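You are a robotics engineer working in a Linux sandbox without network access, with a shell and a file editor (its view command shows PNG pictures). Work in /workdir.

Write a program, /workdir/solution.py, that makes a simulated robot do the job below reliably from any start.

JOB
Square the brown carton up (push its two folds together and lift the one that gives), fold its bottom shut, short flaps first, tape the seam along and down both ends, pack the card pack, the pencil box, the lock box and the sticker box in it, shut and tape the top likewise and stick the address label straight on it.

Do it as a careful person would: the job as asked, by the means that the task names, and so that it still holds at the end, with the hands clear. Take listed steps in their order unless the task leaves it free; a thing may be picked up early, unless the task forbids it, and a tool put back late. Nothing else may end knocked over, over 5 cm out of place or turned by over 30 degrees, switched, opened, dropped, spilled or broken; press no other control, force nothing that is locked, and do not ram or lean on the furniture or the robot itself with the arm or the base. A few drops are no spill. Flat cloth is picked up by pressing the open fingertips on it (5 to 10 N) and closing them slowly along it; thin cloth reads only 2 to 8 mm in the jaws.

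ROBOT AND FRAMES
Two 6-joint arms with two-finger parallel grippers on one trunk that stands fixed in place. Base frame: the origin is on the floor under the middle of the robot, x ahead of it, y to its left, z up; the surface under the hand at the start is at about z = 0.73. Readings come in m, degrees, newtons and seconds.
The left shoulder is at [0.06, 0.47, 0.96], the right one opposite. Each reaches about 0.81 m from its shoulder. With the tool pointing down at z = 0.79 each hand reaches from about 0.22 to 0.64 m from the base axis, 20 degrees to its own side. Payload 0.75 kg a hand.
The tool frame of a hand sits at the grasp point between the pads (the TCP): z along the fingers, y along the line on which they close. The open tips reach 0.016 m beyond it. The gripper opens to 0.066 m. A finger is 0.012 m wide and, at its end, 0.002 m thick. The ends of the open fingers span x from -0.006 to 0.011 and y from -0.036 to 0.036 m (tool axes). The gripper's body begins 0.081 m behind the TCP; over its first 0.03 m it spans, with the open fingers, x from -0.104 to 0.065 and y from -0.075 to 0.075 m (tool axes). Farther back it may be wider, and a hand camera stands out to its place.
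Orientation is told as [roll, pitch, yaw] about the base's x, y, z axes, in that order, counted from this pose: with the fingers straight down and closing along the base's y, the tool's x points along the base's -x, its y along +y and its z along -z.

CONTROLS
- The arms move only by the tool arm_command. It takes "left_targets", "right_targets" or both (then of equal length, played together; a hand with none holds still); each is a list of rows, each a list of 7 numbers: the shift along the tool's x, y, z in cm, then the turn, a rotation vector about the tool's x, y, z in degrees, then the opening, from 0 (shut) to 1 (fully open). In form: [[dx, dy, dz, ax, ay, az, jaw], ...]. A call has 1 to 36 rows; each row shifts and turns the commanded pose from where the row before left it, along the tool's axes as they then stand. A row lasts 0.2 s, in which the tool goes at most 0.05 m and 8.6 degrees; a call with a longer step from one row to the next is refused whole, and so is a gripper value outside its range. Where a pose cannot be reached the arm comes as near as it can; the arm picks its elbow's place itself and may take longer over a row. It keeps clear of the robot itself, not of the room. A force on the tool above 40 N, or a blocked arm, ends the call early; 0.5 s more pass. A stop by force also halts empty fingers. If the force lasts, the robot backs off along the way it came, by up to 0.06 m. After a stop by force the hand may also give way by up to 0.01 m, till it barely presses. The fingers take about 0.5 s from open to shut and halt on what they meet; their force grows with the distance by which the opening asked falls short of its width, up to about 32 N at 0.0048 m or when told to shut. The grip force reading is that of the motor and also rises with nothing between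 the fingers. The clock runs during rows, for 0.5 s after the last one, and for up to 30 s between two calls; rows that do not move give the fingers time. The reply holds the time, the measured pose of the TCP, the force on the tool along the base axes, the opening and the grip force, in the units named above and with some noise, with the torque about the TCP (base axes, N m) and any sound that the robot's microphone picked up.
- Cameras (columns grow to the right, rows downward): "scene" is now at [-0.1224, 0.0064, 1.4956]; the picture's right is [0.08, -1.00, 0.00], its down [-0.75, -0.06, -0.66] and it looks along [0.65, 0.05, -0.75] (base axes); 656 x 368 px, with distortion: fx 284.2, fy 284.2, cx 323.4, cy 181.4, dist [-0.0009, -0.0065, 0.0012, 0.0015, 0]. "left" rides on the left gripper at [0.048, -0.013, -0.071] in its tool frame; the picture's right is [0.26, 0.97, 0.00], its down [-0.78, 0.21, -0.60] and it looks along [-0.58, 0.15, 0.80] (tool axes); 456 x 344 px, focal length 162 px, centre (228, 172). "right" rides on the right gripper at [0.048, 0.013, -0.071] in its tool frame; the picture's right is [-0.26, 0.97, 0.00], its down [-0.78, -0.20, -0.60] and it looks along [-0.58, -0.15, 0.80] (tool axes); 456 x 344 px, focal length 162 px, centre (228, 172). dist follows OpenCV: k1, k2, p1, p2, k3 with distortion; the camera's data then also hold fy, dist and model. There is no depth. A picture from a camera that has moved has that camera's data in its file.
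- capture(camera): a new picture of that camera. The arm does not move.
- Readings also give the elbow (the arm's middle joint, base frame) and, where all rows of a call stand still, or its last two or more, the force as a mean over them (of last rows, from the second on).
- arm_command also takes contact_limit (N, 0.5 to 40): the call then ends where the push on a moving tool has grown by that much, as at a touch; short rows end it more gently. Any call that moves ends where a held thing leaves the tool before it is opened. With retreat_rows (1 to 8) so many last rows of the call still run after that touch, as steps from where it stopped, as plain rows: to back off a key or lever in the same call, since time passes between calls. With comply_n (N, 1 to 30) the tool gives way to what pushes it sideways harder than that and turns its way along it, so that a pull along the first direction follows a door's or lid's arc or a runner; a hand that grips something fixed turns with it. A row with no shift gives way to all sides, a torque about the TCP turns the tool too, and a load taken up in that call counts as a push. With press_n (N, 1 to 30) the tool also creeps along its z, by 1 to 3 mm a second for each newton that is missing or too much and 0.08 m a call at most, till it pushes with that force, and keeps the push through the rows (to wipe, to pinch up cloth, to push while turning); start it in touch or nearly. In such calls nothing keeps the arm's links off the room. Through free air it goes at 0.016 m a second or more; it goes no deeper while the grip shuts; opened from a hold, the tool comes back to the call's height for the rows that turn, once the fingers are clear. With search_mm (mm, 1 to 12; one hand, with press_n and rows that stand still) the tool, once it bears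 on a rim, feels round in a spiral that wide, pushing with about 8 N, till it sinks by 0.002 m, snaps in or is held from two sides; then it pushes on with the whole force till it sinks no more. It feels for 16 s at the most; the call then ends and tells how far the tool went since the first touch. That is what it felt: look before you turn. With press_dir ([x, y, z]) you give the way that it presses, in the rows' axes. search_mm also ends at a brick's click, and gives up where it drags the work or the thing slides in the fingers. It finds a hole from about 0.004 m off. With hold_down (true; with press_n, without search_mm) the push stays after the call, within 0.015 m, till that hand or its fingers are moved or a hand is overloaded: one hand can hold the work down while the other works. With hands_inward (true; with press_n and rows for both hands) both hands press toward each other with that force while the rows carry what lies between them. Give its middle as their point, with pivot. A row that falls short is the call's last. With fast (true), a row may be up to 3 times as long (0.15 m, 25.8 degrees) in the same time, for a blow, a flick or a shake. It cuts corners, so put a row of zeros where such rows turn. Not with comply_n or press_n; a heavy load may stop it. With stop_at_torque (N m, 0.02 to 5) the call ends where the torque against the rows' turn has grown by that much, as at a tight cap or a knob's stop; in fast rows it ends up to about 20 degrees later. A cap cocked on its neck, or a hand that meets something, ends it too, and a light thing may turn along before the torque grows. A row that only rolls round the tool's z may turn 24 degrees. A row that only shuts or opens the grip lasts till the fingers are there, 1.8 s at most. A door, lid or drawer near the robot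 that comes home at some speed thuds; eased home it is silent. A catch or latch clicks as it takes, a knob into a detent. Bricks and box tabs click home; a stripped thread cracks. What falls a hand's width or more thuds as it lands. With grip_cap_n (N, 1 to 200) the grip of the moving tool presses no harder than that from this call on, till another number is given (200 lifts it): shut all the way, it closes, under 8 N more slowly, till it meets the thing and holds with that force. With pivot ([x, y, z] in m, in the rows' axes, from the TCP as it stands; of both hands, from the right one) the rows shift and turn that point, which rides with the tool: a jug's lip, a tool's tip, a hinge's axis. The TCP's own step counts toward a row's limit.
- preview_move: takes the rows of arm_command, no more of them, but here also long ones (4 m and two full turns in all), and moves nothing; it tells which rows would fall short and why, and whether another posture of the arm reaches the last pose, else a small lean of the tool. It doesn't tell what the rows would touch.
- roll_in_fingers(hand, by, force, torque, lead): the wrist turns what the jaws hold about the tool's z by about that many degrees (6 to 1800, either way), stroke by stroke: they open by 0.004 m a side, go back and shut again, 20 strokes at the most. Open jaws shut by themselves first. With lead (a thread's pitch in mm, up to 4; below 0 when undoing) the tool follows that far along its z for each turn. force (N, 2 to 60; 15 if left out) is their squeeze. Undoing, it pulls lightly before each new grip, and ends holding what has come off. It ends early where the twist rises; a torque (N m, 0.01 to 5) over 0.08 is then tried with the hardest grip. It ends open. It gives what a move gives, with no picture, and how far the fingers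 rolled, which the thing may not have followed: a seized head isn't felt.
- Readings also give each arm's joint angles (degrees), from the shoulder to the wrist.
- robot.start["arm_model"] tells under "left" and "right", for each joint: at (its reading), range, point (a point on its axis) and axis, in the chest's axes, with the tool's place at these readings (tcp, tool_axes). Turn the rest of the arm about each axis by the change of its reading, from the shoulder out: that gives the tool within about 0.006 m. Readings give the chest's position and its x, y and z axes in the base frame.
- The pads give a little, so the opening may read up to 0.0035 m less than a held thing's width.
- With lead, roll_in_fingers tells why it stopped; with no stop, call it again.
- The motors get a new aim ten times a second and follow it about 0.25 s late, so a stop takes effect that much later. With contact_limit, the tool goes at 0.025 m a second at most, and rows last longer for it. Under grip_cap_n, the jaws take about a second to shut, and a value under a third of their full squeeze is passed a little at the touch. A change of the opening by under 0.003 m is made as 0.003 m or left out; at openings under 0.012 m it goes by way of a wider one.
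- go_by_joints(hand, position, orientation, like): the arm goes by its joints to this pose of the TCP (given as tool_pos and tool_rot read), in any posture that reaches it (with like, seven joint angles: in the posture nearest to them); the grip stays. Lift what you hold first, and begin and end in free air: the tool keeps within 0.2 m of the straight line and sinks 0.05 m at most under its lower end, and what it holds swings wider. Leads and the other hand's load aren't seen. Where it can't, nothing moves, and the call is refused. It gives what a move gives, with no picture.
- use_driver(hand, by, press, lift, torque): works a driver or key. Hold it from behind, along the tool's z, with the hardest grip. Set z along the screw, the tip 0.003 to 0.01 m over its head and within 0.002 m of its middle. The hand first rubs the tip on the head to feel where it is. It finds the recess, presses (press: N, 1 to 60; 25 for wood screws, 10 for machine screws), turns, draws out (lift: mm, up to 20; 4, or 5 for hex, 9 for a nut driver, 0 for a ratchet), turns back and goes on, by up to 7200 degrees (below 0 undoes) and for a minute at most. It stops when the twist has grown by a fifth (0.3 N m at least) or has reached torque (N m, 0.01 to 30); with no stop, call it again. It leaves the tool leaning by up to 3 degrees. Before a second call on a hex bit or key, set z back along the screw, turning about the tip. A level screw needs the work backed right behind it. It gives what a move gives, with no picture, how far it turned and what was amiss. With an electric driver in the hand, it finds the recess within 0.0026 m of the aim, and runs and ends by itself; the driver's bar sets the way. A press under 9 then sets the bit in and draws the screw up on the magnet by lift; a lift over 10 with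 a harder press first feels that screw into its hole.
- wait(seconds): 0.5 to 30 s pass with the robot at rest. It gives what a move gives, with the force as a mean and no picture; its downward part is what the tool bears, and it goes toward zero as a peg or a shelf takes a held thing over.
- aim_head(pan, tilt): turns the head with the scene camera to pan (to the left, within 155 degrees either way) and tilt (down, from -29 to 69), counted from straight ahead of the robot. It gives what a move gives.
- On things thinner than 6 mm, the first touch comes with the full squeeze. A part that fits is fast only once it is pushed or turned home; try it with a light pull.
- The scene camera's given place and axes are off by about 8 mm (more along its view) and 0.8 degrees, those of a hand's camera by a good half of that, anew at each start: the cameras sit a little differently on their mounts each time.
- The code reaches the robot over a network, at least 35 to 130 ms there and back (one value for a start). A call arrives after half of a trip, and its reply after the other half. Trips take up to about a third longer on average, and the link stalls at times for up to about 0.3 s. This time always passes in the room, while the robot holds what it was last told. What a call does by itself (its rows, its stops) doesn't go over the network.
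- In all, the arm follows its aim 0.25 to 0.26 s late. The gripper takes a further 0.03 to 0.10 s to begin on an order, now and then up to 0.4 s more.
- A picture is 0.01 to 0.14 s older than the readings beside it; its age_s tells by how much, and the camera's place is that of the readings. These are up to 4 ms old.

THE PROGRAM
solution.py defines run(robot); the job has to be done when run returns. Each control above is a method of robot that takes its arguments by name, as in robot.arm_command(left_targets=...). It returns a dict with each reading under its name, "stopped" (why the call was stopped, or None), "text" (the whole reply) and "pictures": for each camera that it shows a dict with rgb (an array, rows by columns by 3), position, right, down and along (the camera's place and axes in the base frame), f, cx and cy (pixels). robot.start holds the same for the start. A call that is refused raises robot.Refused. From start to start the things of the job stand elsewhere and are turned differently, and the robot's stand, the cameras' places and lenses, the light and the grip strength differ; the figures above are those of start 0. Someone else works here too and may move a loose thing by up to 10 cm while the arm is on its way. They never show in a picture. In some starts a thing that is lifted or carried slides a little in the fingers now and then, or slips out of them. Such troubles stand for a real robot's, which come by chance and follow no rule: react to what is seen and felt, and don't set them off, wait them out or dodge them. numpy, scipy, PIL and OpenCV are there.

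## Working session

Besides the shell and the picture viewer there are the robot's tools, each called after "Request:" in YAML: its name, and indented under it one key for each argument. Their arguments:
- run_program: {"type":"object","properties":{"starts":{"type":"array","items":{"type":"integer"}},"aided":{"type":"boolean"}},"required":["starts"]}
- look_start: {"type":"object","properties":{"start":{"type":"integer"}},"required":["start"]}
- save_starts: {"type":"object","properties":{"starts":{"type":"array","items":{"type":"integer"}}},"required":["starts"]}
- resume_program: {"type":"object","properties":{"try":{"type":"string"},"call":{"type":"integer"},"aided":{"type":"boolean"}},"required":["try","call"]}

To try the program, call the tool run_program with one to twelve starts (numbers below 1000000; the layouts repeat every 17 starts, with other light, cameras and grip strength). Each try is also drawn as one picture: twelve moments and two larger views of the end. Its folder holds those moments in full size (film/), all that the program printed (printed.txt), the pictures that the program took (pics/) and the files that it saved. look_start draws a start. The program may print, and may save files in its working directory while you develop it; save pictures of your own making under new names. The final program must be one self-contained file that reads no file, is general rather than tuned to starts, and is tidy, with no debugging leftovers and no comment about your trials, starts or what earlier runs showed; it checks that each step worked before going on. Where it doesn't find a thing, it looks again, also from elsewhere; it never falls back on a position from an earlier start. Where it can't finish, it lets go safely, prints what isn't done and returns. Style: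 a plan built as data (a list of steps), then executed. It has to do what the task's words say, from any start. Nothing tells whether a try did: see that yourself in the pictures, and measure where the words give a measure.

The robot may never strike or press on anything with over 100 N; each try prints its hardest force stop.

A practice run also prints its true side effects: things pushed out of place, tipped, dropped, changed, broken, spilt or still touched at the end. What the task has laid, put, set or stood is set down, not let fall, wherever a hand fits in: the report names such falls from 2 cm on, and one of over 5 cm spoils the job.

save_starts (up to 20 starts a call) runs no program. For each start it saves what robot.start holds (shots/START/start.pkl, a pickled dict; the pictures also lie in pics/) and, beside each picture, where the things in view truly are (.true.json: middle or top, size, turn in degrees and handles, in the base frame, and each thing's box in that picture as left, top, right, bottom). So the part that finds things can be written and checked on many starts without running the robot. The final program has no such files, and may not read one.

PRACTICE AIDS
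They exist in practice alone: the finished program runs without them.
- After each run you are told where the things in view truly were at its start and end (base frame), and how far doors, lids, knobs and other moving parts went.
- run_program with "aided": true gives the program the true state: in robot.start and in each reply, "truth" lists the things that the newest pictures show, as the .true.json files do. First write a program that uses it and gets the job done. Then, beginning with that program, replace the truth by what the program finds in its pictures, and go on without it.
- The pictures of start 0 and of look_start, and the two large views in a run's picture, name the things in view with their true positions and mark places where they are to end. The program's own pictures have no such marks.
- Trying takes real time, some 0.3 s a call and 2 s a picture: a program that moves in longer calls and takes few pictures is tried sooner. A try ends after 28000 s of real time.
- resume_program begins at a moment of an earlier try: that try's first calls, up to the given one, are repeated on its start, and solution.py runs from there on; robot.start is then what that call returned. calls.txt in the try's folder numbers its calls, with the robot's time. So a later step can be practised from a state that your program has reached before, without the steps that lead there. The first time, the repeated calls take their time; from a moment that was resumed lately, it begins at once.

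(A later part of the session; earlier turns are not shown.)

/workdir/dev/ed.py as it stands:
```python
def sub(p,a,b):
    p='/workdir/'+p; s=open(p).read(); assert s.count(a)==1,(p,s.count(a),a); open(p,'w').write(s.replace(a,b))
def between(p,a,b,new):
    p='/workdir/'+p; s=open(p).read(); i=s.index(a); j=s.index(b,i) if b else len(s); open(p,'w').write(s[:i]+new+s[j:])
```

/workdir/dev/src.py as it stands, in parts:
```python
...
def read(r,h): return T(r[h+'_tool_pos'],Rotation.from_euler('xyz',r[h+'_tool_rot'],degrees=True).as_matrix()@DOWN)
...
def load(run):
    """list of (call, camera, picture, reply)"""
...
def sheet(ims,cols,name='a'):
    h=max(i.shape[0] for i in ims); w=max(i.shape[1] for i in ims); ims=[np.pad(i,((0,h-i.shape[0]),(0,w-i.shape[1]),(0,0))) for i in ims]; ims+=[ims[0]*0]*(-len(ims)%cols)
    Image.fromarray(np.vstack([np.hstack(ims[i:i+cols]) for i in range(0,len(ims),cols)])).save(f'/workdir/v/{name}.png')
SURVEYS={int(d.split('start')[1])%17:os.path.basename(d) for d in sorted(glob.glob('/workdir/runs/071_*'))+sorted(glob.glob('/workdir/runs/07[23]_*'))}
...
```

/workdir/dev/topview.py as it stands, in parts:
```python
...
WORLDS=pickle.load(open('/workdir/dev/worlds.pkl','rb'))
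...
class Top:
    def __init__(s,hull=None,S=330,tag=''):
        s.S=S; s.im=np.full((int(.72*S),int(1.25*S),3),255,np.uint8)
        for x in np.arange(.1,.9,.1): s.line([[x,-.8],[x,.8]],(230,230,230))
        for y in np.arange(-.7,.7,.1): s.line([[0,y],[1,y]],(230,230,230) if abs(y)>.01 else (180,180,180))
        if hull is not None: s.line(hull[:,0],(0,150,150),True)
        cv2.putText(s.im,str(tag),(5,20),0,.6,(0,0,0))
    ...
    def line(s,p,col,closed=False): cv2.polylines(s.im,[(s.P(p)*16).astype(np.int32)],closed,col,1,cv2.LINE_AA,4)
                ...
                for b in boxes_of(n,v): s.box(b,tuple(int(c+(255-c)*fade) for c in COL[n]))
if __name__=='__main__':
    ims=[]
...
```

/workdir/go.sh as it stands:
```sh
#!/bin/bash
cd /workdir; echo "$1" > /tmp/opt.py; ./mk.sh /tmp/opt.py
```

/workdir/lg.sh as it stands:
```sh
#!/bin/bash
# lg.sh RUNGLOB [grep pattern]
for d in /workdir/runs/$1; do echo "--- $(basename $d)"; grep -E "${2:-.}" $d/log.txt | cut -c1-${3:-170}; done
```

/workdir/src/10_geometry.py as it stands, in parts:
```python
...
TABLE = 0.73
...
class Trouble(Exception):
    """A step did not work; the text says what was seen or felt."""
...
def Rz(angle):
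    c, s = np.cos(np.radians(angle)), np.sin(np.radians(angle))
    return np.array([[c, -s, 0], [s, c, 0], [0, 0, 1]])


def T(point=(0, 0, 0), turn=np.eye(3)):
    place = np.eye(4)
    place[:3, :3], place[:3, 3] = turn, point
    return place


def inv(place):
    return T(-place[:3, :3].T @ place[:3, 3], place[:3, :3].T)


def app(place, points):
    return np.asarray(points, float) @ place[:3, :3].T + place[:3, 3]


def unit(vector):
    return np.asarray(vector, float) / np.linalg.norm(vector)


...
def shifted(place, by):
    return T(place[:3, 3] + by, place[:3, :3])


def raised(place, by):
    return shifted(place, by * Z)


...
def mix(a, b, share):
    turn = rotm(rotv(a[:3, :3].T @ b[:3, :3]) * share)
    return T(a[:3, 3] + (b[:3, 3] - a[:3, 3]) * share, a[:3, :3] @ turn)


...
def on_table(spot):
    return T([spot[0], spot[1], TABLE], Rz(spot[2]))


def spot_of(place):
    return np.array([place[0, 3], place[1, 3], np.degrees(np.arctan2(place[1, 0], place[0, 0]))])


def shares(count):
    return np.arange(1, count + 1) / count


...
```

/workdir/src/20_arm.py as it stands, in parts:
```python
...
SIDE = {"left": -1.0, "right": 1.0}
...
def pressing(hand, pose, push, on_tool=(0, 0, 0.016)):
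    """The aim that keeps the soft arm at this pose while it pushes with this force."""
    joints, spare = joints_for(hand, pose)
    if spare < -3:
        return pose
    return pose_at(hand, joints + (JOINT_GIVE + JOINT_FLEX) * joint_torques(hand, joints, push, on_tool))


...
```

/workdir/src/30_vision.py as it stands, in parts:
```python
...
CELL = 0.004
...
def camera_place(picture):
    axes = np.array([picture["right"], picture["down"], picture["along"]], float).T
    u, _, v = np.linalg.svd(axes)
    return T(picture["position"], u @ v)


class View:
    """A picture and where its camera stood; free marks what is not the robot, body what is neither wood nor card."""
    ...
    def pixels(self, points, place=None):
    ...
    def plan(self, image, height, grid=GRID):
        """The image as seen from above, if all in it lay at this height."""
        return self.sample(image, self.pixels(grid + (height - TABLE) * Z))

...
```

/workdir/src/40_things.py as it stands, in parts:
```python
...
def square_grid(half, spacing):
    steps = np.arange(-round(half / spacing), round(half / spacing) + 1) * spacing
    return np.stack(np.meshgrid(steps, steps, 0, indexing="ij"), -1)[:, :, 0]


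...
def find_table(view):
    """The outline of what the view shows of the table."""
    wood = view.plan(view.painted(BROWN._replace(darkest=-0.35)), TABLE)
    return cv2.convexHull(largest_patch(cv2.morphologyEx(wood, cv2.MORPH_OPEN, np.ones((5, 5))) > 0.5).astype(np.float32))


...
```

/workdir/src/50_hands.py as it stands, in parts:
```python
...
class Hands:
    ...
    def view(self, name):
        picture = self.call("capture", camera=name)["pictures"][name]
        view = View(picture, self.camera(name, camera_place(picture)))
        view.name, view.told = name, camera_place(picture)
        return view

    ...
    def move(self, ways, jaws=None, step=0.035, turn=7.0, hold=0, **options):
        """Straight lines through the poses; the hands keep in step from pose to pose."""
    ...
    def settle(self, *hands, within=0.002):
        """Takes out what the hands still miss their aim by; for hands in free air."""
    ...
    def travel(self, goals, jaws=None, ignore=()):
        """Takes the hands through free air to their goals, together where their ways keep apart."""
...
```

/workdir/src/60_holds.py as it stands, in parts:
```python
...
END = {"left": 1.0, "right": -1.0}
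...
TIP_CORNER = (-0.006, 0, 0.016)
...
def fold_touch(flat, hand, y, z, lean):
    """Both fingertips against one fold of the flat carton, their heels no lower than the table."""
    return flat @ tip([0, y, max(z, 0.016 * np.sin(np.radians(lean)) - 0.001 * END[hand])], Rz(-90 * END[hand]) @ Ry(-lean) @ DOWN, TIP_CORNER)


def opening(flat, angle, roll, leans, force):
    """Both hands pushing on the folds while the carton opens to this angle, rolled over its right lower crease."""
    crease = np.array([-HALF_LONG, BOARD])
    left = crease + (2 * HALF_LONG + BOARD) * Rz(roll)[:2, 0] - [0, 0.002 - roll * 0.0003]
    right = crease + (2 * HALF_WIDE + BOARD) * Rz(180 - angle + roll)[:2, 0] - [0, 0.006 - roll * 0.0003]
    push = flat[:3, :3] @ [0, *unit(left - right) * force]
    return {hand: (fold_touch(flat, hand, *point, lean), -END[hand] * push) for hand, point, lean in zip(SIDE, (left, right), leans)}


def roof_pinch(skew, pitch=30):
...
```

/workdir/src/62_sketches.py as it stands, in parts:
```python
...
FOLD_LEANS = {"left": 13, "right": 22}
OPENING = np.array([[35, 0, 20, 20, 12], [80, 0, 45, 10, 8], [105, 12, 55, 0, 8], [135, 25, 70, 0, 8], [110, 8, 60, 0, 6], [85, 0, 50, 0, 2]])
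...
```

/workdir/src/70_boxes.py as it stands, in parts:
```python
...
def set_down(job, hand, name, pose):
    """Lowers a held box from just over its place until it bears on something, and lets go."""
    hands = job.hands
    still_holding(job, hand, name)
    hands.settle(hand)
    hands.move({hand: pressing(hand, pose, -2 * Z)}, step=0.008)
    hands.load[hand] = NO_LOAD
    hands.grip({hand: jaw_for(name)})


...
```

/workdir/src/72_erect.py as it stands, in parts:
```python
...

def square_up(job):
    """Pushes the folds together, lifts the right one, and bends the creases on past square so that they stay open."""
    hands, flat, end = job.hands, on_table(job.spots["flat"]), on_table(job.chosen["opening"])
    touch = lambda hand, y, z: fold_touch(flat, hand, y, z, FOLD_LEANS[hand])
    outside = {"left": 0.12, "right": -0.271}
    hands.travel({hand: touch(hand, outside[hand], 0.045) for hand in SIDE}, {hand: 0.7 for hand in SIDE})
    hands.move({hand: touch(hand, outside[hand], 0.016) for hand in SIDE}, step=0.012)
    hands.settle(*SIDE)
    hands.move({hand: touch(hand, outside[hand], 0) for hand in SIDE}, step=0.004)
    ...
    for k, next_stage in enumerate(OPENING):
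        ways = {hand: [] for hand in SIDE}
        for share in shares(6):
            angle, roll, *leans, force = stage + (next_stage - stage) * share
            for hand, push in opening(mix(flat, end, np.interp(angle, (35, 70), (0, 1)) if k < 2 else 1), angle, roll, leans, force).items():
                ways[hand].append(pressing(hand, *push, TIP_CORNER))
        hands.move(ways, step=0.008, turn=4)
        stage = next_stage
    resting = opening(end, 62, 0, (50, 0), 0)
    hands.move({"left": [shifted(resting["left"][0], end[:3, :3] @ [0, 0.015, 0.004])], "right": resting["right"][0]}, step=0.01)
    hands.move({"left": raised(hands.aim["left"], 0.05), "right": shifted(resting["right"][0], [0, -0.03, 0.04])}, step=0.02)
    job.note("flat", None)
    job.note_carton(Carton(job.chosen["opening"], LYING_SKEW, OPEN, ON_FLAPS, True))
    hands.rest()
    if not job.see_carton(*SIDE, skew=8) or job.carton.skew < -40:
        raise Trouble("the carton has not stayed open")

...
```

View /workdir/v/a.png

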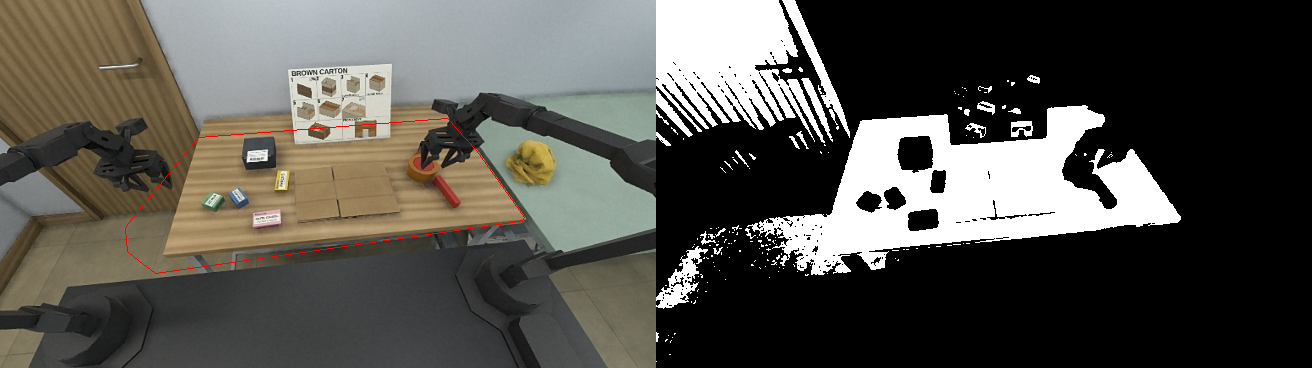

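```bash
cd /workdir; python3 - <<'E'
exec(open('/workdir/dev/ed.py').read())
between('src/40_things.py','def find_table','def find_leaflet','''def find_table(view):
    """The place of the table's near left corner: where the wood first ends along a straight line."""
    like = np.exp(-(((view.tones - view.wood) / [0.45, 0.1, 0.1]) ** 2).sum(2)).astype(np.float32)
    best = (-np.inf, None)
    for turn in np.arange(-20, 20.1, 1.0):
        points = app(on_table([0.45, 0.25, turn]), square_grid(0.36, CELL))
        wood, free = view.plan(like, TABLE, points), view.plan(view.free, TABLE, points) > 0.9
        edges = []
        for values, shown in ((wood[60:130, 90:], free[60:130, 90:]), (wood[:70, 25:100].T[:, ::-1], free[:70, 25:100].T[:, ::-1])):
            level = np.ma.median(np.ma.array(values, mask=~shown), axis=0).filled(0)
            behind = np.array([level[k:k + 5].mean() for k in range(len(level))])
            fall = (np.roll(level, 2) - np.maximum(np.roll(level, -1), np.roll(behind, -1)))[2:-3]
            first = np.argmax(fall > 0.6 * fall.max())
            at = first + fall[first:first + 4].argmax()
            edges.append((fall[at], at + 2))
        if edges[0][0] + edges[1][0] > best[0]:
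            best = (edges[0][0] + edges[1][0], T(points[69 - edges[1][1], 90 + edges[0][1]], Rz(turn)))
    return best[1]


''')
E
cat > dev/t.py <<'E'
exec(open('/workdir/dev/topview.py').read())
ims=[]
for run in [SURVEYS[k] for k in range(17)]+['075_start0','075_start1','075_start4','075_start16','077_start14']:
    p=[p for i,c,p,r in load(run) if c=='scene' and i>0][0]; v=View(p,camera_place(p)); C=find_table(v)
    im=v.rgb.copy(); cv2.polylines(im,[v.pixels(app(C,[[.5,0,0],[0,0,0],[0,-.8,0]])).astype(np.int32)],False,(255,0,0)); ims.append(im[90:300,90:400]); print(run[4:],spot_of(C),end='; ')
sheet(ims,5)
E
python3 dev/t.py
```

```text
start17 [ 0.252  0.52  -4.   ]; start18 [0.242 0.342 0.   ]; start19 [  0.251   0.411 -10.   ]; start20 [  0.247   0.391 -12.   ]; start38 [0.214 0.386 0.   ]; start22 [0.242 0.346 0.   ]; start23 [0.246 0.351 2.   ]; start24 [0.249 0.307 1.   ]; start25 [ 0.313  0.396 -1.   ]; start26 [0.218 0.378 0.   ]; start27 [0.203 0.438 1.   ]; start28 [0.215 0.282 4.   ]; start29 [  0.238   0.312 -11.   ]; start30 [0.228 0.338 1.   ]; start31 [0.318 0.458 0.   ]; start32 [ 0.227  0.29  -1.   ]; start16 [0.311 0.383 3.   ]; start0 [  0.272   0.554 -10.   ]; start1 [0.236 0.346 1.   ]; start4 [ 0.361  0.41  -7.   ]; start16 [0.326 0.394 0.   ]; start14 [0.274 0.442 0.   ]; 
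```

View /workdir/v/a.png

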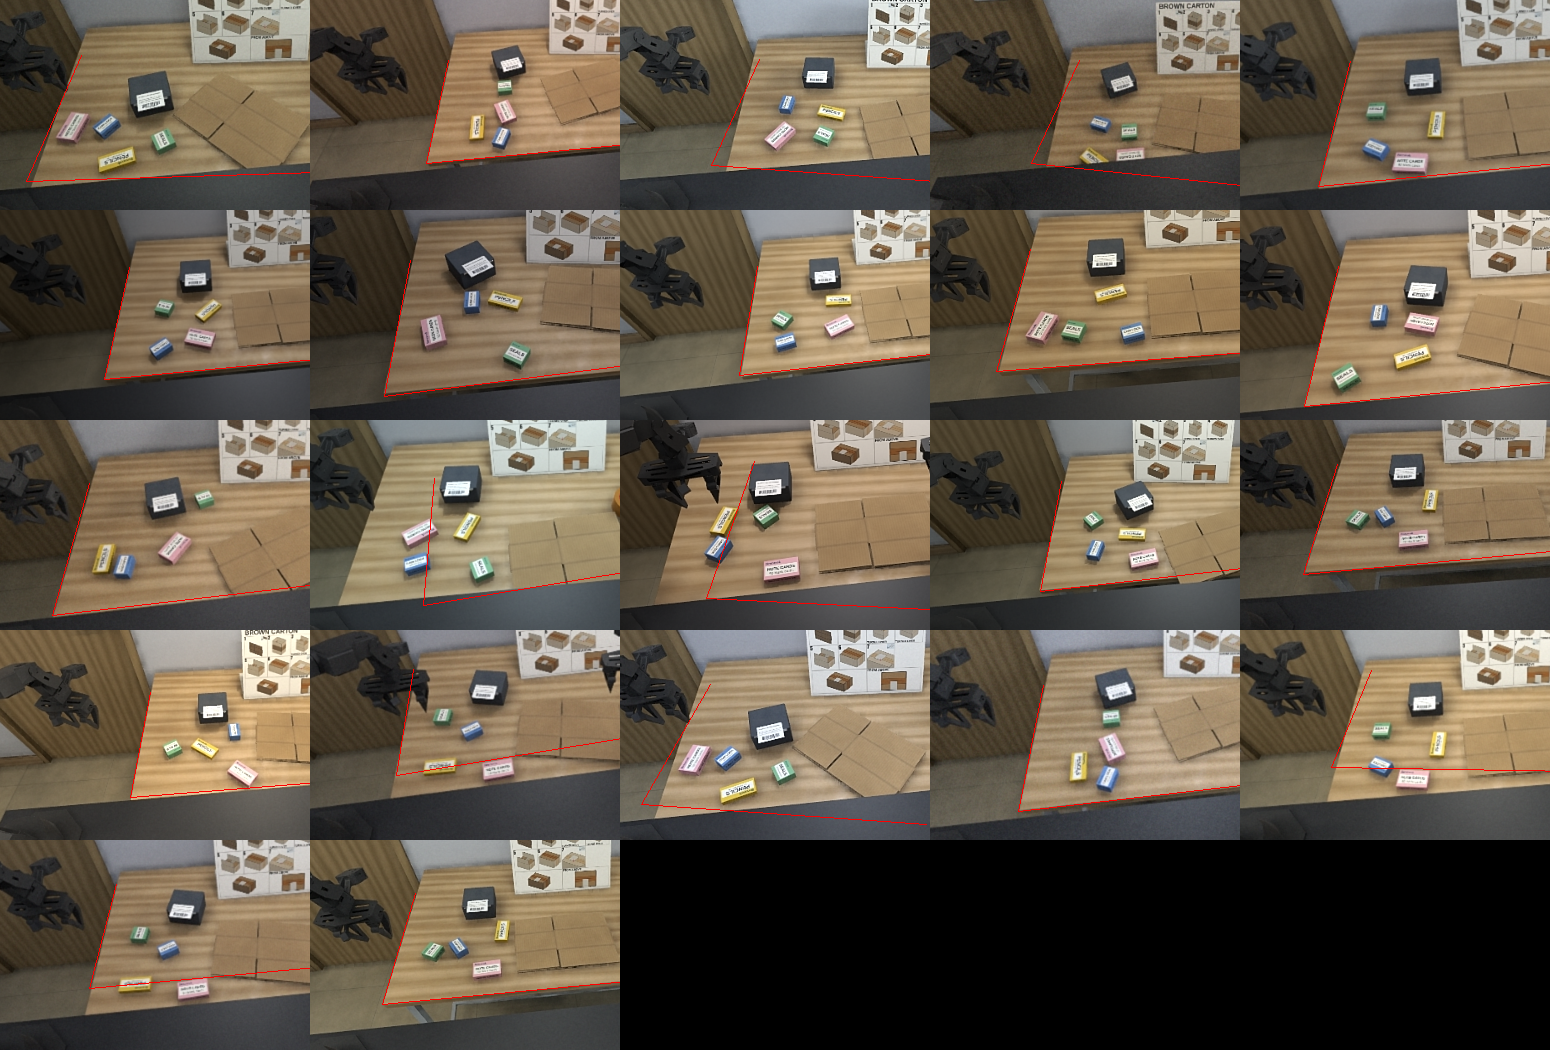

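```bash
cd /workdir; python3 - <<'E'
exec(open('/workdir/dev/ed.py').read())
between('src/40_things.py','def find_table','def find_leaflet','''def first_fall(light, shown):
    """The first column in which a map grows darker all along, and by how much."""
    fall = np.ma.median(np.ma.array(light[:, :-3] - light[:, 3:], mask=~(shown[:, :-3] & shown[:, 3:])), axis=0).filled(0)
    first = np.argmax(fall > min(0.2, 0.7 * fall.max()))
    return first + fall[first:first + 4].argmax() + 1, fall[first:first + 4].max()


def find_table(view):
    """The place of the near left corner of what the view shows of the table."""
    corners = []
    for turn in np.arange(-10, 10.1, 1.0):
        points = app(on_table([0.45, 0.25, turn]), square_grid(0.36, CELL))
        light, free = view.plan(view.tones, TABLE, points)[..., 0], view.plan(view.free, TABLE, points) > 0.9
        left, sharpness = first_fall(light[50:130, 90:], free[50:130, 90:])
        strip = light[69::-1, 40:90 + left].T
        near, more = first_fall(strip, np.isfinite(strip))
        corners.append((sharpness + 0.3 * more - 0.01 * abs(turn), T(points[69 - near, 90 + left], Rz(turn))))
    return max(corners, key=lambda pair: pair[0])[1]


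''')
between('src/65_job.py','        return min(cv2.pointPolygonTest','\n\n    def room_at','''        return (app(inv(self.table), points)[:, :2] * [1, -1]).min()''')
E
python3 dev/t.py
```

```text
start17 [0.234 0.502 0.   ]; start18 [0.246 0.338 0.   ]; start19 [ 0.232  0.362 -1.   ]; start20 [ 0.232  0.342 -1.   ]; start38 [ 0.212  0.386 -1.   ]; start22 [ 0.248  0.35  -1.   ]; start23 [0.258 0.358 0.   ]; start24 [0.249 0.303 1.   ]; start25 [ 0.312  0.392 -1.   ]; start26 [0.218 0.374 0.   ]; start27 [0.202 0.438 0.   ]; start28 [0.237 0.51  1.   ]; start29 [ 0.245  0.441 -2.   ]; start30 [0.234 0.338 0.   ]; start31 [ 0.329  0.458 -2.   ]; start32 [ 0.223  0.286 -1.   ]; start16 [0.242 0.39  0.   ]; start0 [0.23  0.502 0.   ]; start1 [0.242 0.346 0.   ]; start4 [ 0.245  0.398 -1.   ]; start16 [0.24  0.386 1.   ]; start14 [0.274 0.438 0.   ]; 
```

View /workdir/v/a.png

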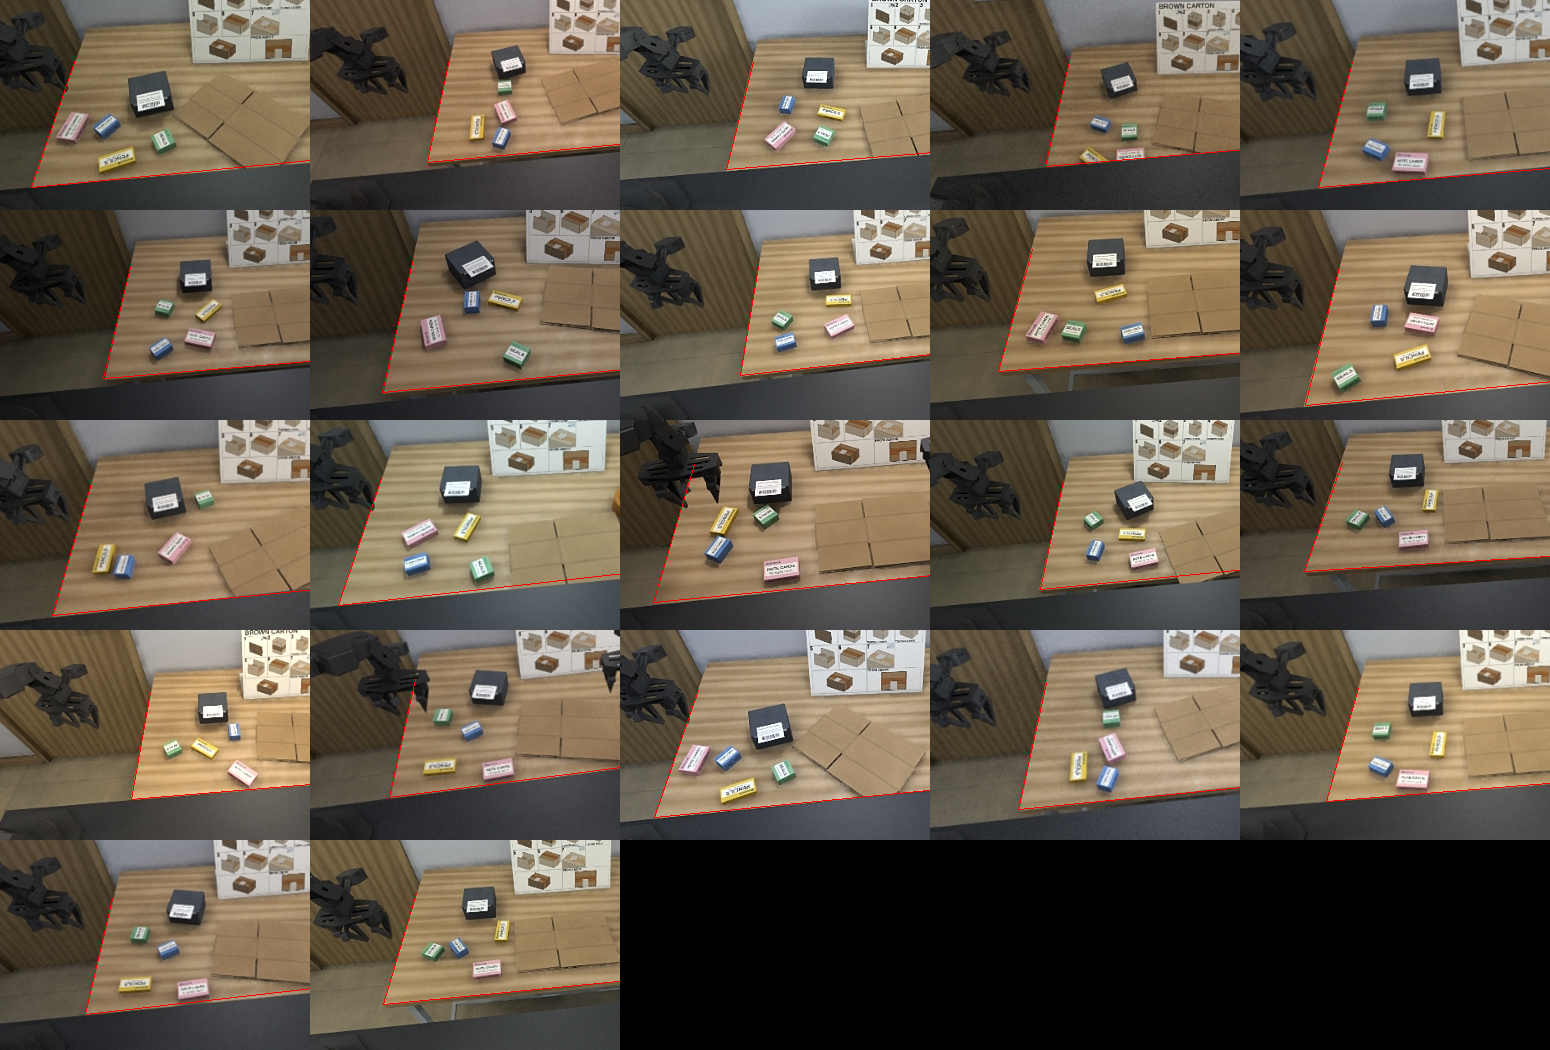

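```bash
cd /workdir; python3 - <<'E'
exec(open('/workdir/dev/ed.py').read())
sub('src/60_holds.py','''    push = flat[:3, :3] @ [0, *unit(left - right) * force]
    return {hand: (fold_touch(flat, hand, *point, lean), -END[hand] * push) for hand, point, lean in zip(SIDE, (left, right), leans)}
''','''    push = flat[:3, :3] @ [0, *unit(left - right) * force]
    pushes = -push * [1, 1, 0] - 0.15 * force * Z, push
    return {hand: (fold_touch(flat, hand, *point, lean), push) for hand, point, lean, push in zip(SIDE, (left, right), leans, pushes)}
''')
between('src/72_erect.py','def square_up','    resting = opening','''def squeezing(flat, angle, roll, leans, force):
    """The aims for a squeeze. The left arm is wound up by 14 N at most; beyond that the right one pushes it back."""
    (left, left_push), (right, right_push) = opening(flat, angle, roll, leans, force).values()
    aim = pressing("left", left, left_push * min(1, 14 / max(force, 1)), TIP_CORNER)
    give = (aim - pressing("left", left, left_push, TIP_CORNER))[:3, 3] @ flat[:3, 1] * flat[:3, 1]
    return {"left": aim, "right": pressing("right", shifted(right, give), right_push, TIP_CORNER)}


def square_up(job):
    """Pushes the folds together, lifts the right one, and bends the creases on past square so that they stay open."""
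    hands, flat, end = job.hands, on_table(job.spots["flat"]), on_table(job.chosen["opening"])
    touch = lambda y, z: {hand: fold_touch(flat, hand, -0.0755 + END[hand] * y, z, FOLD_LEANS[hand]) for hand in SIDE}

    def squeeze(start, stage, count):
        stages = [start + (stage - start) * share for share in shares(count)]
        places = [mix(flat, end, np.interp(angle, (35, 70), (0, 1)) if start[0] < 70 else 1) for angle, *_ in stages]
        aims = [squeezing(place, angle, roll, leans, force) for place, (angle, roll, *leans, force) in zip(places, stages)]
        hands.move({hand: [aim[hand] for aim in aims] for hand in SIDE}, step=0.008, turn=4)
        return stage

    hands.travel(touch(0.196, 0.045), {hand: 0.7 for hand in SIDE})
    hands.move(touch(0.196, 0.016), step=0.012)
    hands.settle(*SIDE)
    hands.move({hand: [touch(0.196, 0)[hand], touch(0.179, 0)[hand]] for hand in SIDE}, step=0.004)
    stage = np.array([0, 0, *FOLD_LEANS.values(), 0.0])
    for angle, force in ((0, 12), (16, 18)):
        stage = squeeze(stage, np.array([angle, 0, *FOLD_LEANS.values(), force]), 4)
    for force in (18, 24, 29):
        stage = squeeze(stage, np.r_[OPENING[0, :4], force], 4)
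        if np.linalg.norm(np.subtract(*(app(hands.at(hand), TIP_CORNER) for hand in SIDE))) < 0.359:
            break
    else:
        squeeze(stage, np.array([0, 0, *FOLD_LEANS.values(), 3.0]), 4)
        hands.move({hand: [touch(0.196, 0.008)[hand], touch(0.196, 0.05)[hand]] for hand in SIDE}, step=0.012)
        raise Trouble("the carton would not give")
    for next_stage in OPENING:
        stage = squeeze(stage, next_stage, 1 + int(abs(next_stage[0] - stage[0]) / 6))
''')
sub('src/70_boxes.py','''    hands.move({hand: pressing(hand, pose, -2 * Z)}, step=0.008)
''','''    hands.move({hand: pressing(hand, raised(pose, -0.002), -4 * Z)}, step=0.008)
''')
sub('dev/topview.py',"if hull is not None: s.line(hull[:,0],(0,150,150),True)","if hull is not None: s.line(app(hull,[[.6,0,0],[0,0,0],[0,-1,0]]),(0,150,150))")
E
cat > dev/t.py <<'E'
exec(open('/workdir/dev/topview.py').read())
for k in range(17):
    p=[p for i,c,p,r in load(SURVEYS[k]) if c=='scene' and i>0][0]; WORLDS[k]=(WORLDS[k][0],find_table(View(p,camera_place(p))))
pickle.dump(WORLDS,open('/workdir/dev/worlds.pkl','wb'))
E
python3 dev/t.py; ./go.sh "PROBE={'squeeze','square_up','stand_up','swing_flaps','fold_short_flaps','fold_long_flaps'}; once('square','stand','fold')"
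cat > sh.sh <<'E'
#!/bin/bash
# sh.sh RUNGLOB FROM [TO] : compact log between two steps
for d in /workdir/runs/$1; do echo "--- $(basename $d)"; sed -n "/^== .*$2/,/^== .*${3:-NEVER}/p" $d/log.txt | sed -E 's/^(#[0-9]+) [0-9]+s [a-z_]+:/\1 /' | tr '\n' '~' | sed 's/~   TRUE//g' | tr '~' '\n' | cut -c1-${4:-175}; done
E
chmod +x sh.sh
```

```text
Traceback (most recent call last):
  File "/workdir/dev/t.py", line 1, in <module>
    exec(open('/workdir/dev/topview.py').read())
    ~~~~^^^^^^^^^^^^^^^^^^^^^^^^^^^^^^^^^^^^^^^^
  File "<string>", line 21, in <module>
  File "<string>", line 9, in __init__
  File "/workdir/src/10_geometry.py", line 51, in app
    return np.asarray(points, float) @ place[:3, :3].T + place[:3, 3]
           ~~~~~~~~~~~~~~~~~~~~~~~~~~^~~~~~~~~~~~~~~~~
ValueError: matmul: Input operand 1 has a mismatch in its core dimension 0, with gufunc signature (n?,k),(k,m?)->(n?,m?) (size 1 is different from 3)
```

Request:
run_program:
  starts: [0,14,11]
  aided: true

```text
start 0: the program ran to its end; ended at 84 s after 40 calls; force stops 1, the hardest at 48 N; side effects: none; picture: runs/078_start0/film.png
truly, at the start (base frame, m): card pack middle [0.397, 0.423, 0.742], turned -14.0 degrees; brown carton inside top [0.407, 0.0, 0.808], turned -134.0 degrees; pencil box middle [0.278, 0.277, 0.739], turned 106.0 degrees; lock box middle [0.389, 0.323, 0.746], turned -43.0 degrees; sticker box middle [0.323, 0.151, 0.744], turned -155.0 degrees; address label middle [0.429, 0.184, 0.806], turned -79.0 degrees; brown carton front bottom flap middle [0.375, 0.031, 0.732], turned to 0.0 degrees (shut 90.0, open 0.0); brown carton left bottom flap middle [0.399, 0.05, 0.738], turned to 0.0 degrees (shut 90.0, open 0.0); brown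 carton back bottom flap middle [0.272, -0.078, 0.741], turned to 0.0 degrees (shut 90.0, open 0.0); brown carton left wall middle [0.457, -0.005, 0.738], turned to 2.0 degrees (shut 90.0, open 0.0); brown carton back wall middle [0.333, -0.136, 0.741], turned to 178.0 degrees (shut 90.0, open 0.0); brown carton left top flap middle [0.515, -0.06, 0.738], turned to 0.0 degrees (shut 90.0, open 0.0); brown carton front top flap middle [0.497, -0.085, 0.732], turned to 0.0 degrees (shut 90.0, open 0.0); brown carton back top flap middle [0.393, -0.193, 0.741], turned to 0.0 degrees (shut 90.0, open 0.0); label feeder middle [0.481, 0.194, 0.767], turned -79.0 degrees; carton leaflet middle [0.728, -0.15, 0.863], turned -93.0 degrees
truly, at the end (base frame, m): brown carton middle [0.411, -0.102, 0.732], turned -111.0 degrees; card pack middle [0.397, 0.423, 0.742], turned -14.0 degrees; brown carton inside top [0.374, -0.088, 0.809], turned -111.0 degrees; pencil box middle [0.278, 0.277, 0.739], turned 106.0 degrees; lock box middle [0.389, 0.323, 0.746], turned -43.0 degrees; sticker box middle [0.323, 0.151, 0.744], turned -155.0 degrees; address label middle [0.429, 0.184, 0.806], turned -79.0 degrees; brown carton left wall middle [0.421, -0.074, 0.738], turned to 2.0 degrees (shut 90.0, open 0.0); brown carton right wall middle [0.346, -0.27, 0.734], turned to 2.0 degrees (shut 90.0, open 0.0); brown carton left top flap middle [0.496, -0.103, 0.738], turned to 0.0 degrees (shut 90.0, open 0.0); brown carton right bottom flap middle [0.271, -0.241, 0.734], turned to -0.0 degrees (shut 90.0, open 0.0); brown carton left bottom flap middle [0.347, -0.045, 0.738], turned to 0.4 degrees (shut 90.0, open 0.0); brown carton back wall middle [0.357, -0.242, 0.741], turned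 to 178.0 degrees (shut 90.0, open 0.0); brown carton front top flap middle [0.489, -0.132, 0.732], turned to 0.0 degrees (shut 90.0, open 0.0); brown carton back bottom flap middle [0.278, -0.211, 0.741], turned to 0.0 degrees (shut 90.0, open 0.0); brown carton front bottom flap middle [0.332, -0.072, 0.732], turned to -0.0 degrees (shut 90.0, open 0.0)
truly, parts that move: brown carton front bottom flap turns from 90 (shut) to 0 (open) degrees: 0 at the start, 0 to 0 on the way, -0 at the end; brown carton left bottom flap turns from 90 (shut) to 0 (open) degrees: 0 at the start, 0 to 0.5 on the way, 0.4 at the end; brown carton back bottom flap turns from 90 (shut) to 0 (open) degrees: 0 at the start, 0 to 0 on the way, 0 at the end; brown carton left wall turns from 90 (shut) to 0 (open) degrees: 2 at the start, 2 to 2 on the way, 2 at the end; brown carton back wall turns from 90 (shut) to 0 (open) degrees: 178 at the start, 178 to 178 on the way, 178 at the end; brown carton left top flap turns from 90 (shut) to 0 (open) degrees: 0 at the start, 0 to 0 on the way, 0 at the end; brown carton front top flap turns from 90 (shut) to 0 (open) degrees: 0 at the start, 0 to 0 on the way, 0 at the end; brown carton back top flap turns from 90 (shut) to 0 (open) degrees: 0 at the start, 0 to 0 on the way, 0 at the end

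start 14: the program ran to its end; ended at 209 s after 122 calls; force stops 1, the hardest at 46 N; side effects: parcel left bottom is still touched; parcel right bottom is still touched; picture: runs/078_start14/film.png
truly, at the start (base frame, m): card pack middle [0.382, 0.125, 0.742], turned -87.0 degrees; brown carton inside top [0.447, -0.075, 0.808], turned -90.0 degrees; pencil box middle [0.55, 0.074, 0.739], turned -6.0 degrees; lock box middle [0.482, 0.229, 0.746], turned 33.0 degrees; sticker box middle [0.477, 0.318, 0.744], turned -27.0 degrees; address label middle [0.63, 0.16, 0.806], turned -90.0 degrees; brown carton front bottom flap middle [0.403, -0.075, 0.732], turned to 0.0 degrees (shut 90.0, open 0.0); brown carton left bottom flap middle [0.407, -0.045, 0.738], turned to 0.0 degrees (shut 90.0, open 0.0); brown carton back bottom flap middle [0.403, -0.225, 0.741], turned to 0.0 degrees (shut 90.0, open 0.0); brown carton left wall middle [0.487, -0.045, 0.738], turned to 2.0 degrees (shut 90.0, open 0.0); brown carton back wall middle [0.487, -0.225, 0.741], turned to 178.0 degrees (shut 90.0, open 0.0); brown carton left top flap middle [0.567, -0.045, 0.738], turned to 0.0 degrees (shut 90.0, open 0.0); brown carton front top flap middle [0.571, -0.075, 0.732], turned to 0.0 degrees (shut 90.0, open 0.0); brown carton back top flap middle [0.571, -0.225, 0.741], turned to 0.0 degrees (shut 90.0, open 0.0)
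truly, at the end (base frame, m): brown carton middle [0.355, -0.175, 0.851], turned -32.0 degrees; card pack middle [0.388, 0.396, 0.742], turned -179.0 degrees; brown carton inside top [0.395, -0.109, 0.891], turned -32.0 degrees; pencil box middle [0.546, 0.396, 0.739], turned -179.0 degrees; lock box middle [0.482, 0.229, 0.746], turned 33.0 degrees; sticker box middle [0.477, 0.318, 0.744], turned -27.0 degrees; address label middle [0.63, 0.16, 0.806], turned -90.0 degrees; brown carton right bottom flap middle [0.479, -0.16, 0.928], turned to 24.3 degrees (shut 90.0, open 0.0); brown carton left bottom flap middle [0.324, -0.067, 0.927], turned to 28.5 degrees (shut 90.0, open 0.0); brown carton front bottom flap middle [0.355, -0.175, 0.935], turned to -0.4 degrees (shut 90.0, open 0.0); brown carton right wall middle [0.492, -0.169, 0.851], turned to 85.3 degrees (shut 90.0, open 0.0); brown carton left wall middle [0.31, -0.056, 0.851], turned to 85.3 degrees (shut 90.0, open 0.0); brown carton back bottom flap middle [0.446, -0.05, 0.935], turned to -1.7 degrees (shut 90.0, open 0.0); brown carton back wall middle [0.446, -0.05, 0.851], turned to 94.7 degrees (shut 90.0, open 0.0); brown carton right top flap middle [0.491, -0.168, 0.771], turned to 0.9 degrees (shut 90.0, open 0.0); brown carton left top flap middle [0.309, -0.056, 0.771], turned to -0.6 degrees (shut 90.0, open 0.0)
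truly, parts that move: brown carton front bottom flap turns from 90 (shut) to 0 (open) degrees: 0 at the start, -0.4 to 0.1 on the way, -0.4 at the end; brown carton left bottom flap turns from 90 (shut) to 0 (open) degrees: 0 at the start, -4.1 to 28.7 on the way, 28.5 at the end; brown carton back bottom flap turns from 90 (shut) to 0 (open) degrees: 0 at the start, -10.9 to 0 on the way, -1.7 at the end; brown carton left wall turns from 90 (shut) to 0 (open) degrees: 2 at the start, 2 to 135 on the way, 85.3 at the end; brown carton back wall turns from 90 (shut) to 0 (open) degrees: 178 at the start, 45 to 178 on the way, 94.7 at the end; brown carton left top flap turns from 90 (shut) to 0 (open) degrees: 0 at the start, -0.6 to 0 on the way, -0.6 at the end; brown carton front top flap turns from 90 (shut) to 0 (open) degrees: 0 at the start, 0 to 6.3 on the way, 6.3 at the end; brown carton back top flap turns from 90 (shut) to 0 (open) degrees: 0 at the start, 0 to 1.9 on the way, 1.4 at the end

start 11: the program ran to its end; ended at 165 s after 101 calls; force stops 0; side effects: none; picture: runs/078_start11/film.png
truly, at the start (base frame, m): brown carton middle [0.326, -0.064, 0.732], turned -88.0 degrees; card pack middle [0.43, 0.313, 0.742], turned 121.0 degrees; brown carton inside top [0.286, -0.066, 0.808], turned -88.0 degrees; pencil box middle [0.443, 0.17, 0.739], turned 156.0 degrees; lock box middle [0.32, 0.303, 0.746], turned -75.0 degrees; sticker box middle [0.286, 0.12, 0.744], turned -159.0 degrees; address label middle [0.551, 0.196, 0.806], turned -93.0 degrees; brown carton left wall middle [0.325, -0.034, 0.738], turned to 2.0 degrees (shut 90.0, open 0.0); brown carton left top flap middle [0.404, -0.031, 0.738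], turned to 0.0 degrees (shut 90.0, open 0.0); brown carton front top flap middle [0.41, -0.061, 0.732], turned to 0.0 degrees (shut 90.0, open 0.0); brown carton left bottom flap middle [0.245, -0.037, 0.738], turned to 0.0 degrees (shut 90.0, open 0.0); brown carton front bottom flap middle [0.242, -0.068, 0.732], turned to 0.0 degrees (shut 90.0, open 0.0); brown carton back wall middle [0.332, -0.214, 0.741], turned to 178.0 degrees (shut 90.0, open 0.0); brown carton back top flap middle [0.415, -0.211, 0.741], turned to 0.0 degrees (shut 90.0, open 0.0); brown carton back bottom flap middle [0.248, -0.217, 0.741], turned to 0.0 degrees (shut 90.0, open 0.0); label feeder middle [0.604, 0.193, 0.767], turned -93.0 degrees
truly, at the end (base frame, m): brown carton middle [0.288, -0.137, 0.851], turned -90.0 degrees; card pack middle [0.43, 0.313, 0.742], turned 121.0 degrees; brown carton inside top [0.364, -0.137, 0.891], turned -90.0 degrees; pencil box middle [0.373, 0.204, 0.739], turned 156.0 degrees; lock box middle [0.32, 0.303, 0.746], turned -75.0 degrees; sticker box middle [0.402, 0.442, 0.744], turned -121.0 degrees; address label middle [0.551, 0.196, 0.806], turned -93.0 degrees; brown carton right bottom flap middle [0.36, -0.268, 0.931], turned to -0.0 degrees (shut 90.0, open 0.0); brown carton left bottom flap middle [0.361, -0.055, 0.931], turned to 0.0 degrees (shut 90.0, open 0.0); brown carton back bottom flap middle [0.434, -0.185, 0.935], turned to -1.5 degrees (shut 90.0, open 0.0); brown carton front bottom flap middle [0.288, -0.137, 0.935], turned to 0.1 degrees (shut 90.0, open 0.0); brown carton right wall middle [0.36, -0.268, 0.851], turned to 71.1 degrees (shut 90.0, open 0.0); brown carton left wall middle [0.361, -0.055, 0.851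], turned to 71.1 degrees (shut 90.0, open 0.0); brown carton back wall middle [0.433, -0.185, 0.851], turned to 108.9 degrees (shut 90.0, open 0.0); brown carton right top flap middle [0.36, -0.268, 0.772], turned to 1.0 degrees (shut 90.0, open 0.0); brown carton left top flap middle [0.361, -0.054, 0.772], turned to -0.6 degrees (shut 90.0, open 0.0)
truly, parts that move: brown carton left wall turns from 90 (shut) to 0 (open) degrees: 2 at the start, 2 to 135 on the way, 71.1 at the end; brown carton left top flap turns from 90 (shut) to 0 (open) degrees: 0 at the start, -0.6 to 0 on the way, -0.6 at the end; brown carton front top flap turns from 90 (shut) to 0 (open) degrees: 0 at the start, 0 to 1.3 on the way, 1.3 at the end; brown carton left bottom flap turns from 90 (shut) to 0 (open) degrees: 0 at the start, 0 to 0 on the way, 0 at the end; brown carton front bottom flap turns from 90 (shut) to 0 (open) degrees: 0 at the start, 0 to 0.1 on the way, 0.1 at the end; brown carton back wall turns from 90 (shut) to 0 (open) degrees: 178 at the start, 45 to 178 on the way, 108.9 at the end; brown carton back top flap turns from 90 (shut) to 0 (open) degrees: 0 at the start, 0 to 2.4 on the way, 1.4 at the end; brown carton back bottom flap turns from 90 (shut) to 0 (open) degrees: 0 at the start, -11.4 to 0.4 on the way, -1.5 at the end
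```

```bash
cd /workdir; ./lg.sh '078*' '^==.*\[[4-9]|Trouble|Error|STOP|SHORT|OWN|real' 150
```

```text
--- 078_start0
== 34 [4] square the carton up
   STOP stopped in row 9 (right hand): the force on the tool passed its limit at 48 N (the readings are from after the
Trouble a move was stopped by a force
real 119
--- 078_start11
== 49 [4] square the carton up
   OWN at 450,-113,-2 skew -32 flaps 4,1,0,1
== 83 [5] stand it bottom up
   OWN at 359,-163,-0 skew -19 flaps -2,-2,0,0
== 99 [6] fold the bottom's short flaps
Trouble the left arm cannot reach [ 0.36  -0.052  0.975] that way
real 259
--- 078_start14
== 65 [4] square the carton up
   OWN at 443,-140,0 skew -31 flaps 2,0,2,2
== 99 [5] stand it bottom up
   OWN at 398,-131,11 skew -22 flaps -2,-2,1,1
== 115 [6] fold the bottom's short flaps
   STOP stopped in row 19 (left hand): the force on the tool passed its limit at 46 N (the readings are from after the
Trouble a move was stopped by a force
real 321
```

```bash
cd /workdir; sed -i "s/^if __name__=='__main__':/if __name__=='__main__' and 'topview' in sys.argv[0]:/" dev/topview.py; python3 dev/t.py; ./sh.sh '078_start0' square; ./sh.sh '078_start14' square NEVER 190
```

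```text
--- 078_start0
== 34 [4] square the carton up
#35 travel l 457,16,789 e 2,0,0 F -0,0,-0 g 46.0 | r 298,-366,787 e -2,-0,-1 F 4,1,-3 g 46.0 | 
#36 move l 457,17,763 e 2,1,2 F -0,-1,1 g 46.0 | r 295,-367,757 e -4,-1,-2 F -2,-0,1 g 46.0 |   LW=2
#38 settle l 457,17,760 e 2,1,-0 F 1,0,2 g 46.0 | r 300,-367,758 e 0,-0,-0 F -1,-0,-1 g 46.0 | 
   STOP stopped in row 9 (right hand): the force on the tool passed its limit at 48 N (the readings are from after the
#39 move l 460,12,747 e 0,0,0 F 8,-8,2 g 46.2 | r 300,-365,749 e 0,0,0 F -4,-2,8 g 45.4 | 
Trouble a move was stopped by a force  LW=2
real 119
--- 078_start14
== 65 [4] square the carton up
#66 travel l 418,33,783 e -6,-1,-6 F 6,-7,-2 g 45.8 | r 409,-378,786 e -2,-0,-2 F 5,1,-3 g 46.0 | 
#67 move l 417,34,758 e -7,-1,-2 F -3,2,2 g 45.8 | r 407,-380,756 e -4,-2,-2 F -2,0,1 g 46.0 |   LW=2
#69 settle l 427,35,761 e 3,1,0 F -4,4,2 g 45.8 | r 413,-378,758 e 2,0,-0 F -4,1,2 g 46.0 | 
#70 settle l 423,33,759 e -2,-1,-2 F 1,-1,2 g 45.8 | 
#71 move l 429,25,747 e 5,8,0 F -7,12,7 g 46.2 | r 417,-376,750 e 5,-15,1 F -8,-10,11 g 44.9 |   LW=2
#73 move l 420,16,748 e 17,20,-7 F 1,8,-1 g 45.8 | r 415,-359,751 e 6,-12,-1 F -1,-9,2 g 46.0 |   LW=2
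#75 move l 421,19,749 e 22,26,-8 F -3,17,-1 g 46.0 | r 418,-352,783 e 11,-30,-3 F 0,-16,-3 g 46.0 |   LW=13 at 331,-162,751 yaw -2
#77 move l 421,21,748 e 19,25,-9 F 6,6,2 g 46.0 | r 418,-328,836 e 14,-29,5 F -1,-17,5 g 46.2 |   LW=36 at 332,-150,777 yaw -2
#79 move l 421,21,748 e 16,21,-8 F 5,4,1 g 46.0 | r 414,-329,834 e 7,-11,4 F 4,-6,2 g 46.0 |   LW=35 at 332,-151,776 yaw -2
#81 move l 448,-17,747 e 10,12,-4 F -1,8,9 g 46.4 | r 451,-272,898 e 8,-7,7 F -2,-5,7 g 45.8 |   LW=82 at 442,-147,810 yaw -1
#83 move l 437,-25,772 e -0,7,-15 F 6,-4,-6 g 45.8 | r 444,-229,901 e 3,-2,3 F -4,-5,1 g 46.0 |   LW=108 at 355,-134,824 yaw 2
#85 move l 442,-35,817 e 6,11,-14 F 4,0,-4 g 45.8 | r 446,-191,897 e 6,-11,2 F -5,-9,1 g 46.0 |   LW=135 at 438,-118,846 yaw 1
#87 move l 443,-22,765 e 2,3,-4 F -6,6,3 g 45.8 | r 443,-207,896 e 1,0,3 F 5,4,4 g 46.0 |   LW=115 at 356,-119,819 yaw -0
#89 move l 447,-20,747 e -0,-2,-1 F -2,3,3 g 46.0 | r 446,-255,902 e -2,6,6 F 2,4,6 g 46.2 |   LW=90 at 358,-144,810 yaw 0
#91 move l 443,-5,747 e -7,-5,-4 F 4,-8,-2 g 45.8 | r 451,-325,880 e 1,-2,0 F 4,1,1 g 46.0 |   LW=59 at 364,-176,799 yaw -0
#93 move l 448,3,791 e -2,2,-9 F 5,-4,-4 g 45.8 | r 451,-353,920 e 1,-0,-0 F 1,1,-3 g 46.0 |   LW=59 at 364,-176,798 yaw 0
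#95 travel l 346,359,994 e -1,-1,0 F 5,-3,0 g 45.8 | r 347,-361,994 e -0,0,1 F 3,2,1 g 46.0 |   LW=59 at 444,-176,798 yaw 0
   OWN at 443,-140,0 skew -31 flaps 2,0,2,2
== 99 [5] stand it bottom up
#100 travel r 313,-224,932 e 1,-1,-1 F -1,-0,3 g 66.0 | 
#101 move r 343,-222,873 e 1,1,-0 F -3,-3,2 g 66.0 |   LW=59 at 444,-176,798 yaw 0
#103 stand_up r 345,-221,898 e 3,2,2 F -1,0,-5 g 2.9 | 
#104 move r 472,-132,985 e -1,0,0 F -7,-4,-2 g 2.4 |   BBF=-6 LW=70 at 400,-120,869 yaw 11
#106 move r 477,-136,964 e 5,-3,9 F 4,0,11 g 2.6 |   BTF=2 LW=70 at 400,-124,856 yaw 11
#108 grip r 474,-136,957 e 1,-2,2 F -2,-0,2 g 39.6 | 
#109 move r 479,-155,1013 e 2,2,-4 F 1,1,-3 g 39.6 |   BBF=-2 LW=70 at 398,-128,851 yaw 12
#111 travel r 348,-359,995 e 1,1,1 F 4,1,1 g 39.6 |   BBF=-2 BW=110 RW=70
   OWN at 398,-131,11 skew -22 flaps -2,-2,1,1
== 115 [6] fold the bottom's short flaps
#116 travel l 374,-19,1019 e -3,-1,0 F -6,8,-4 g 65.8 | r 418,-238,1020 e 1,1,1 F -4,-4,-2 g 65.6 | 
#117 move l 377,-23,963 e -1,1,-1 F -6,9,-2 g 65.8 | r 417,-237,963 e -0,-1,-1 F 1,-0,2 g 65.6 | 
#118 grip l 377,-22,960 e -2,1,-4 F -5,8,0 g 3.3 | r 416,-237,960 e -1,-2,-4 F -1,-1,3 g 3.5 | 
#119 move l 309,-39,963 e -3,-1,-1 F -4,9,-3 g 3.1 | r 489,-164,964 e 1,-2,0 F -9,-6,-2 g 3.3 |   BBF=-2 LBF=-4 LW=90 RBF=-3 at 401,-98,856 yaw 55
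   STOP stopped in row 19 (left hand): the force on the tool passed its limit at 46 N (the readings are from after the
#121 move l 328,-74,960 e 0,0,0 F -1,1,2 g 23.5 | r 473,-160,961 e 0,0,0 F 2,1,3 g 23.5 | 
Trouble a move was stopped by a force  BBF=-2 LBF=28 LW=85 RBF=24 at 401,-112,851 yaw 58
real 321
```

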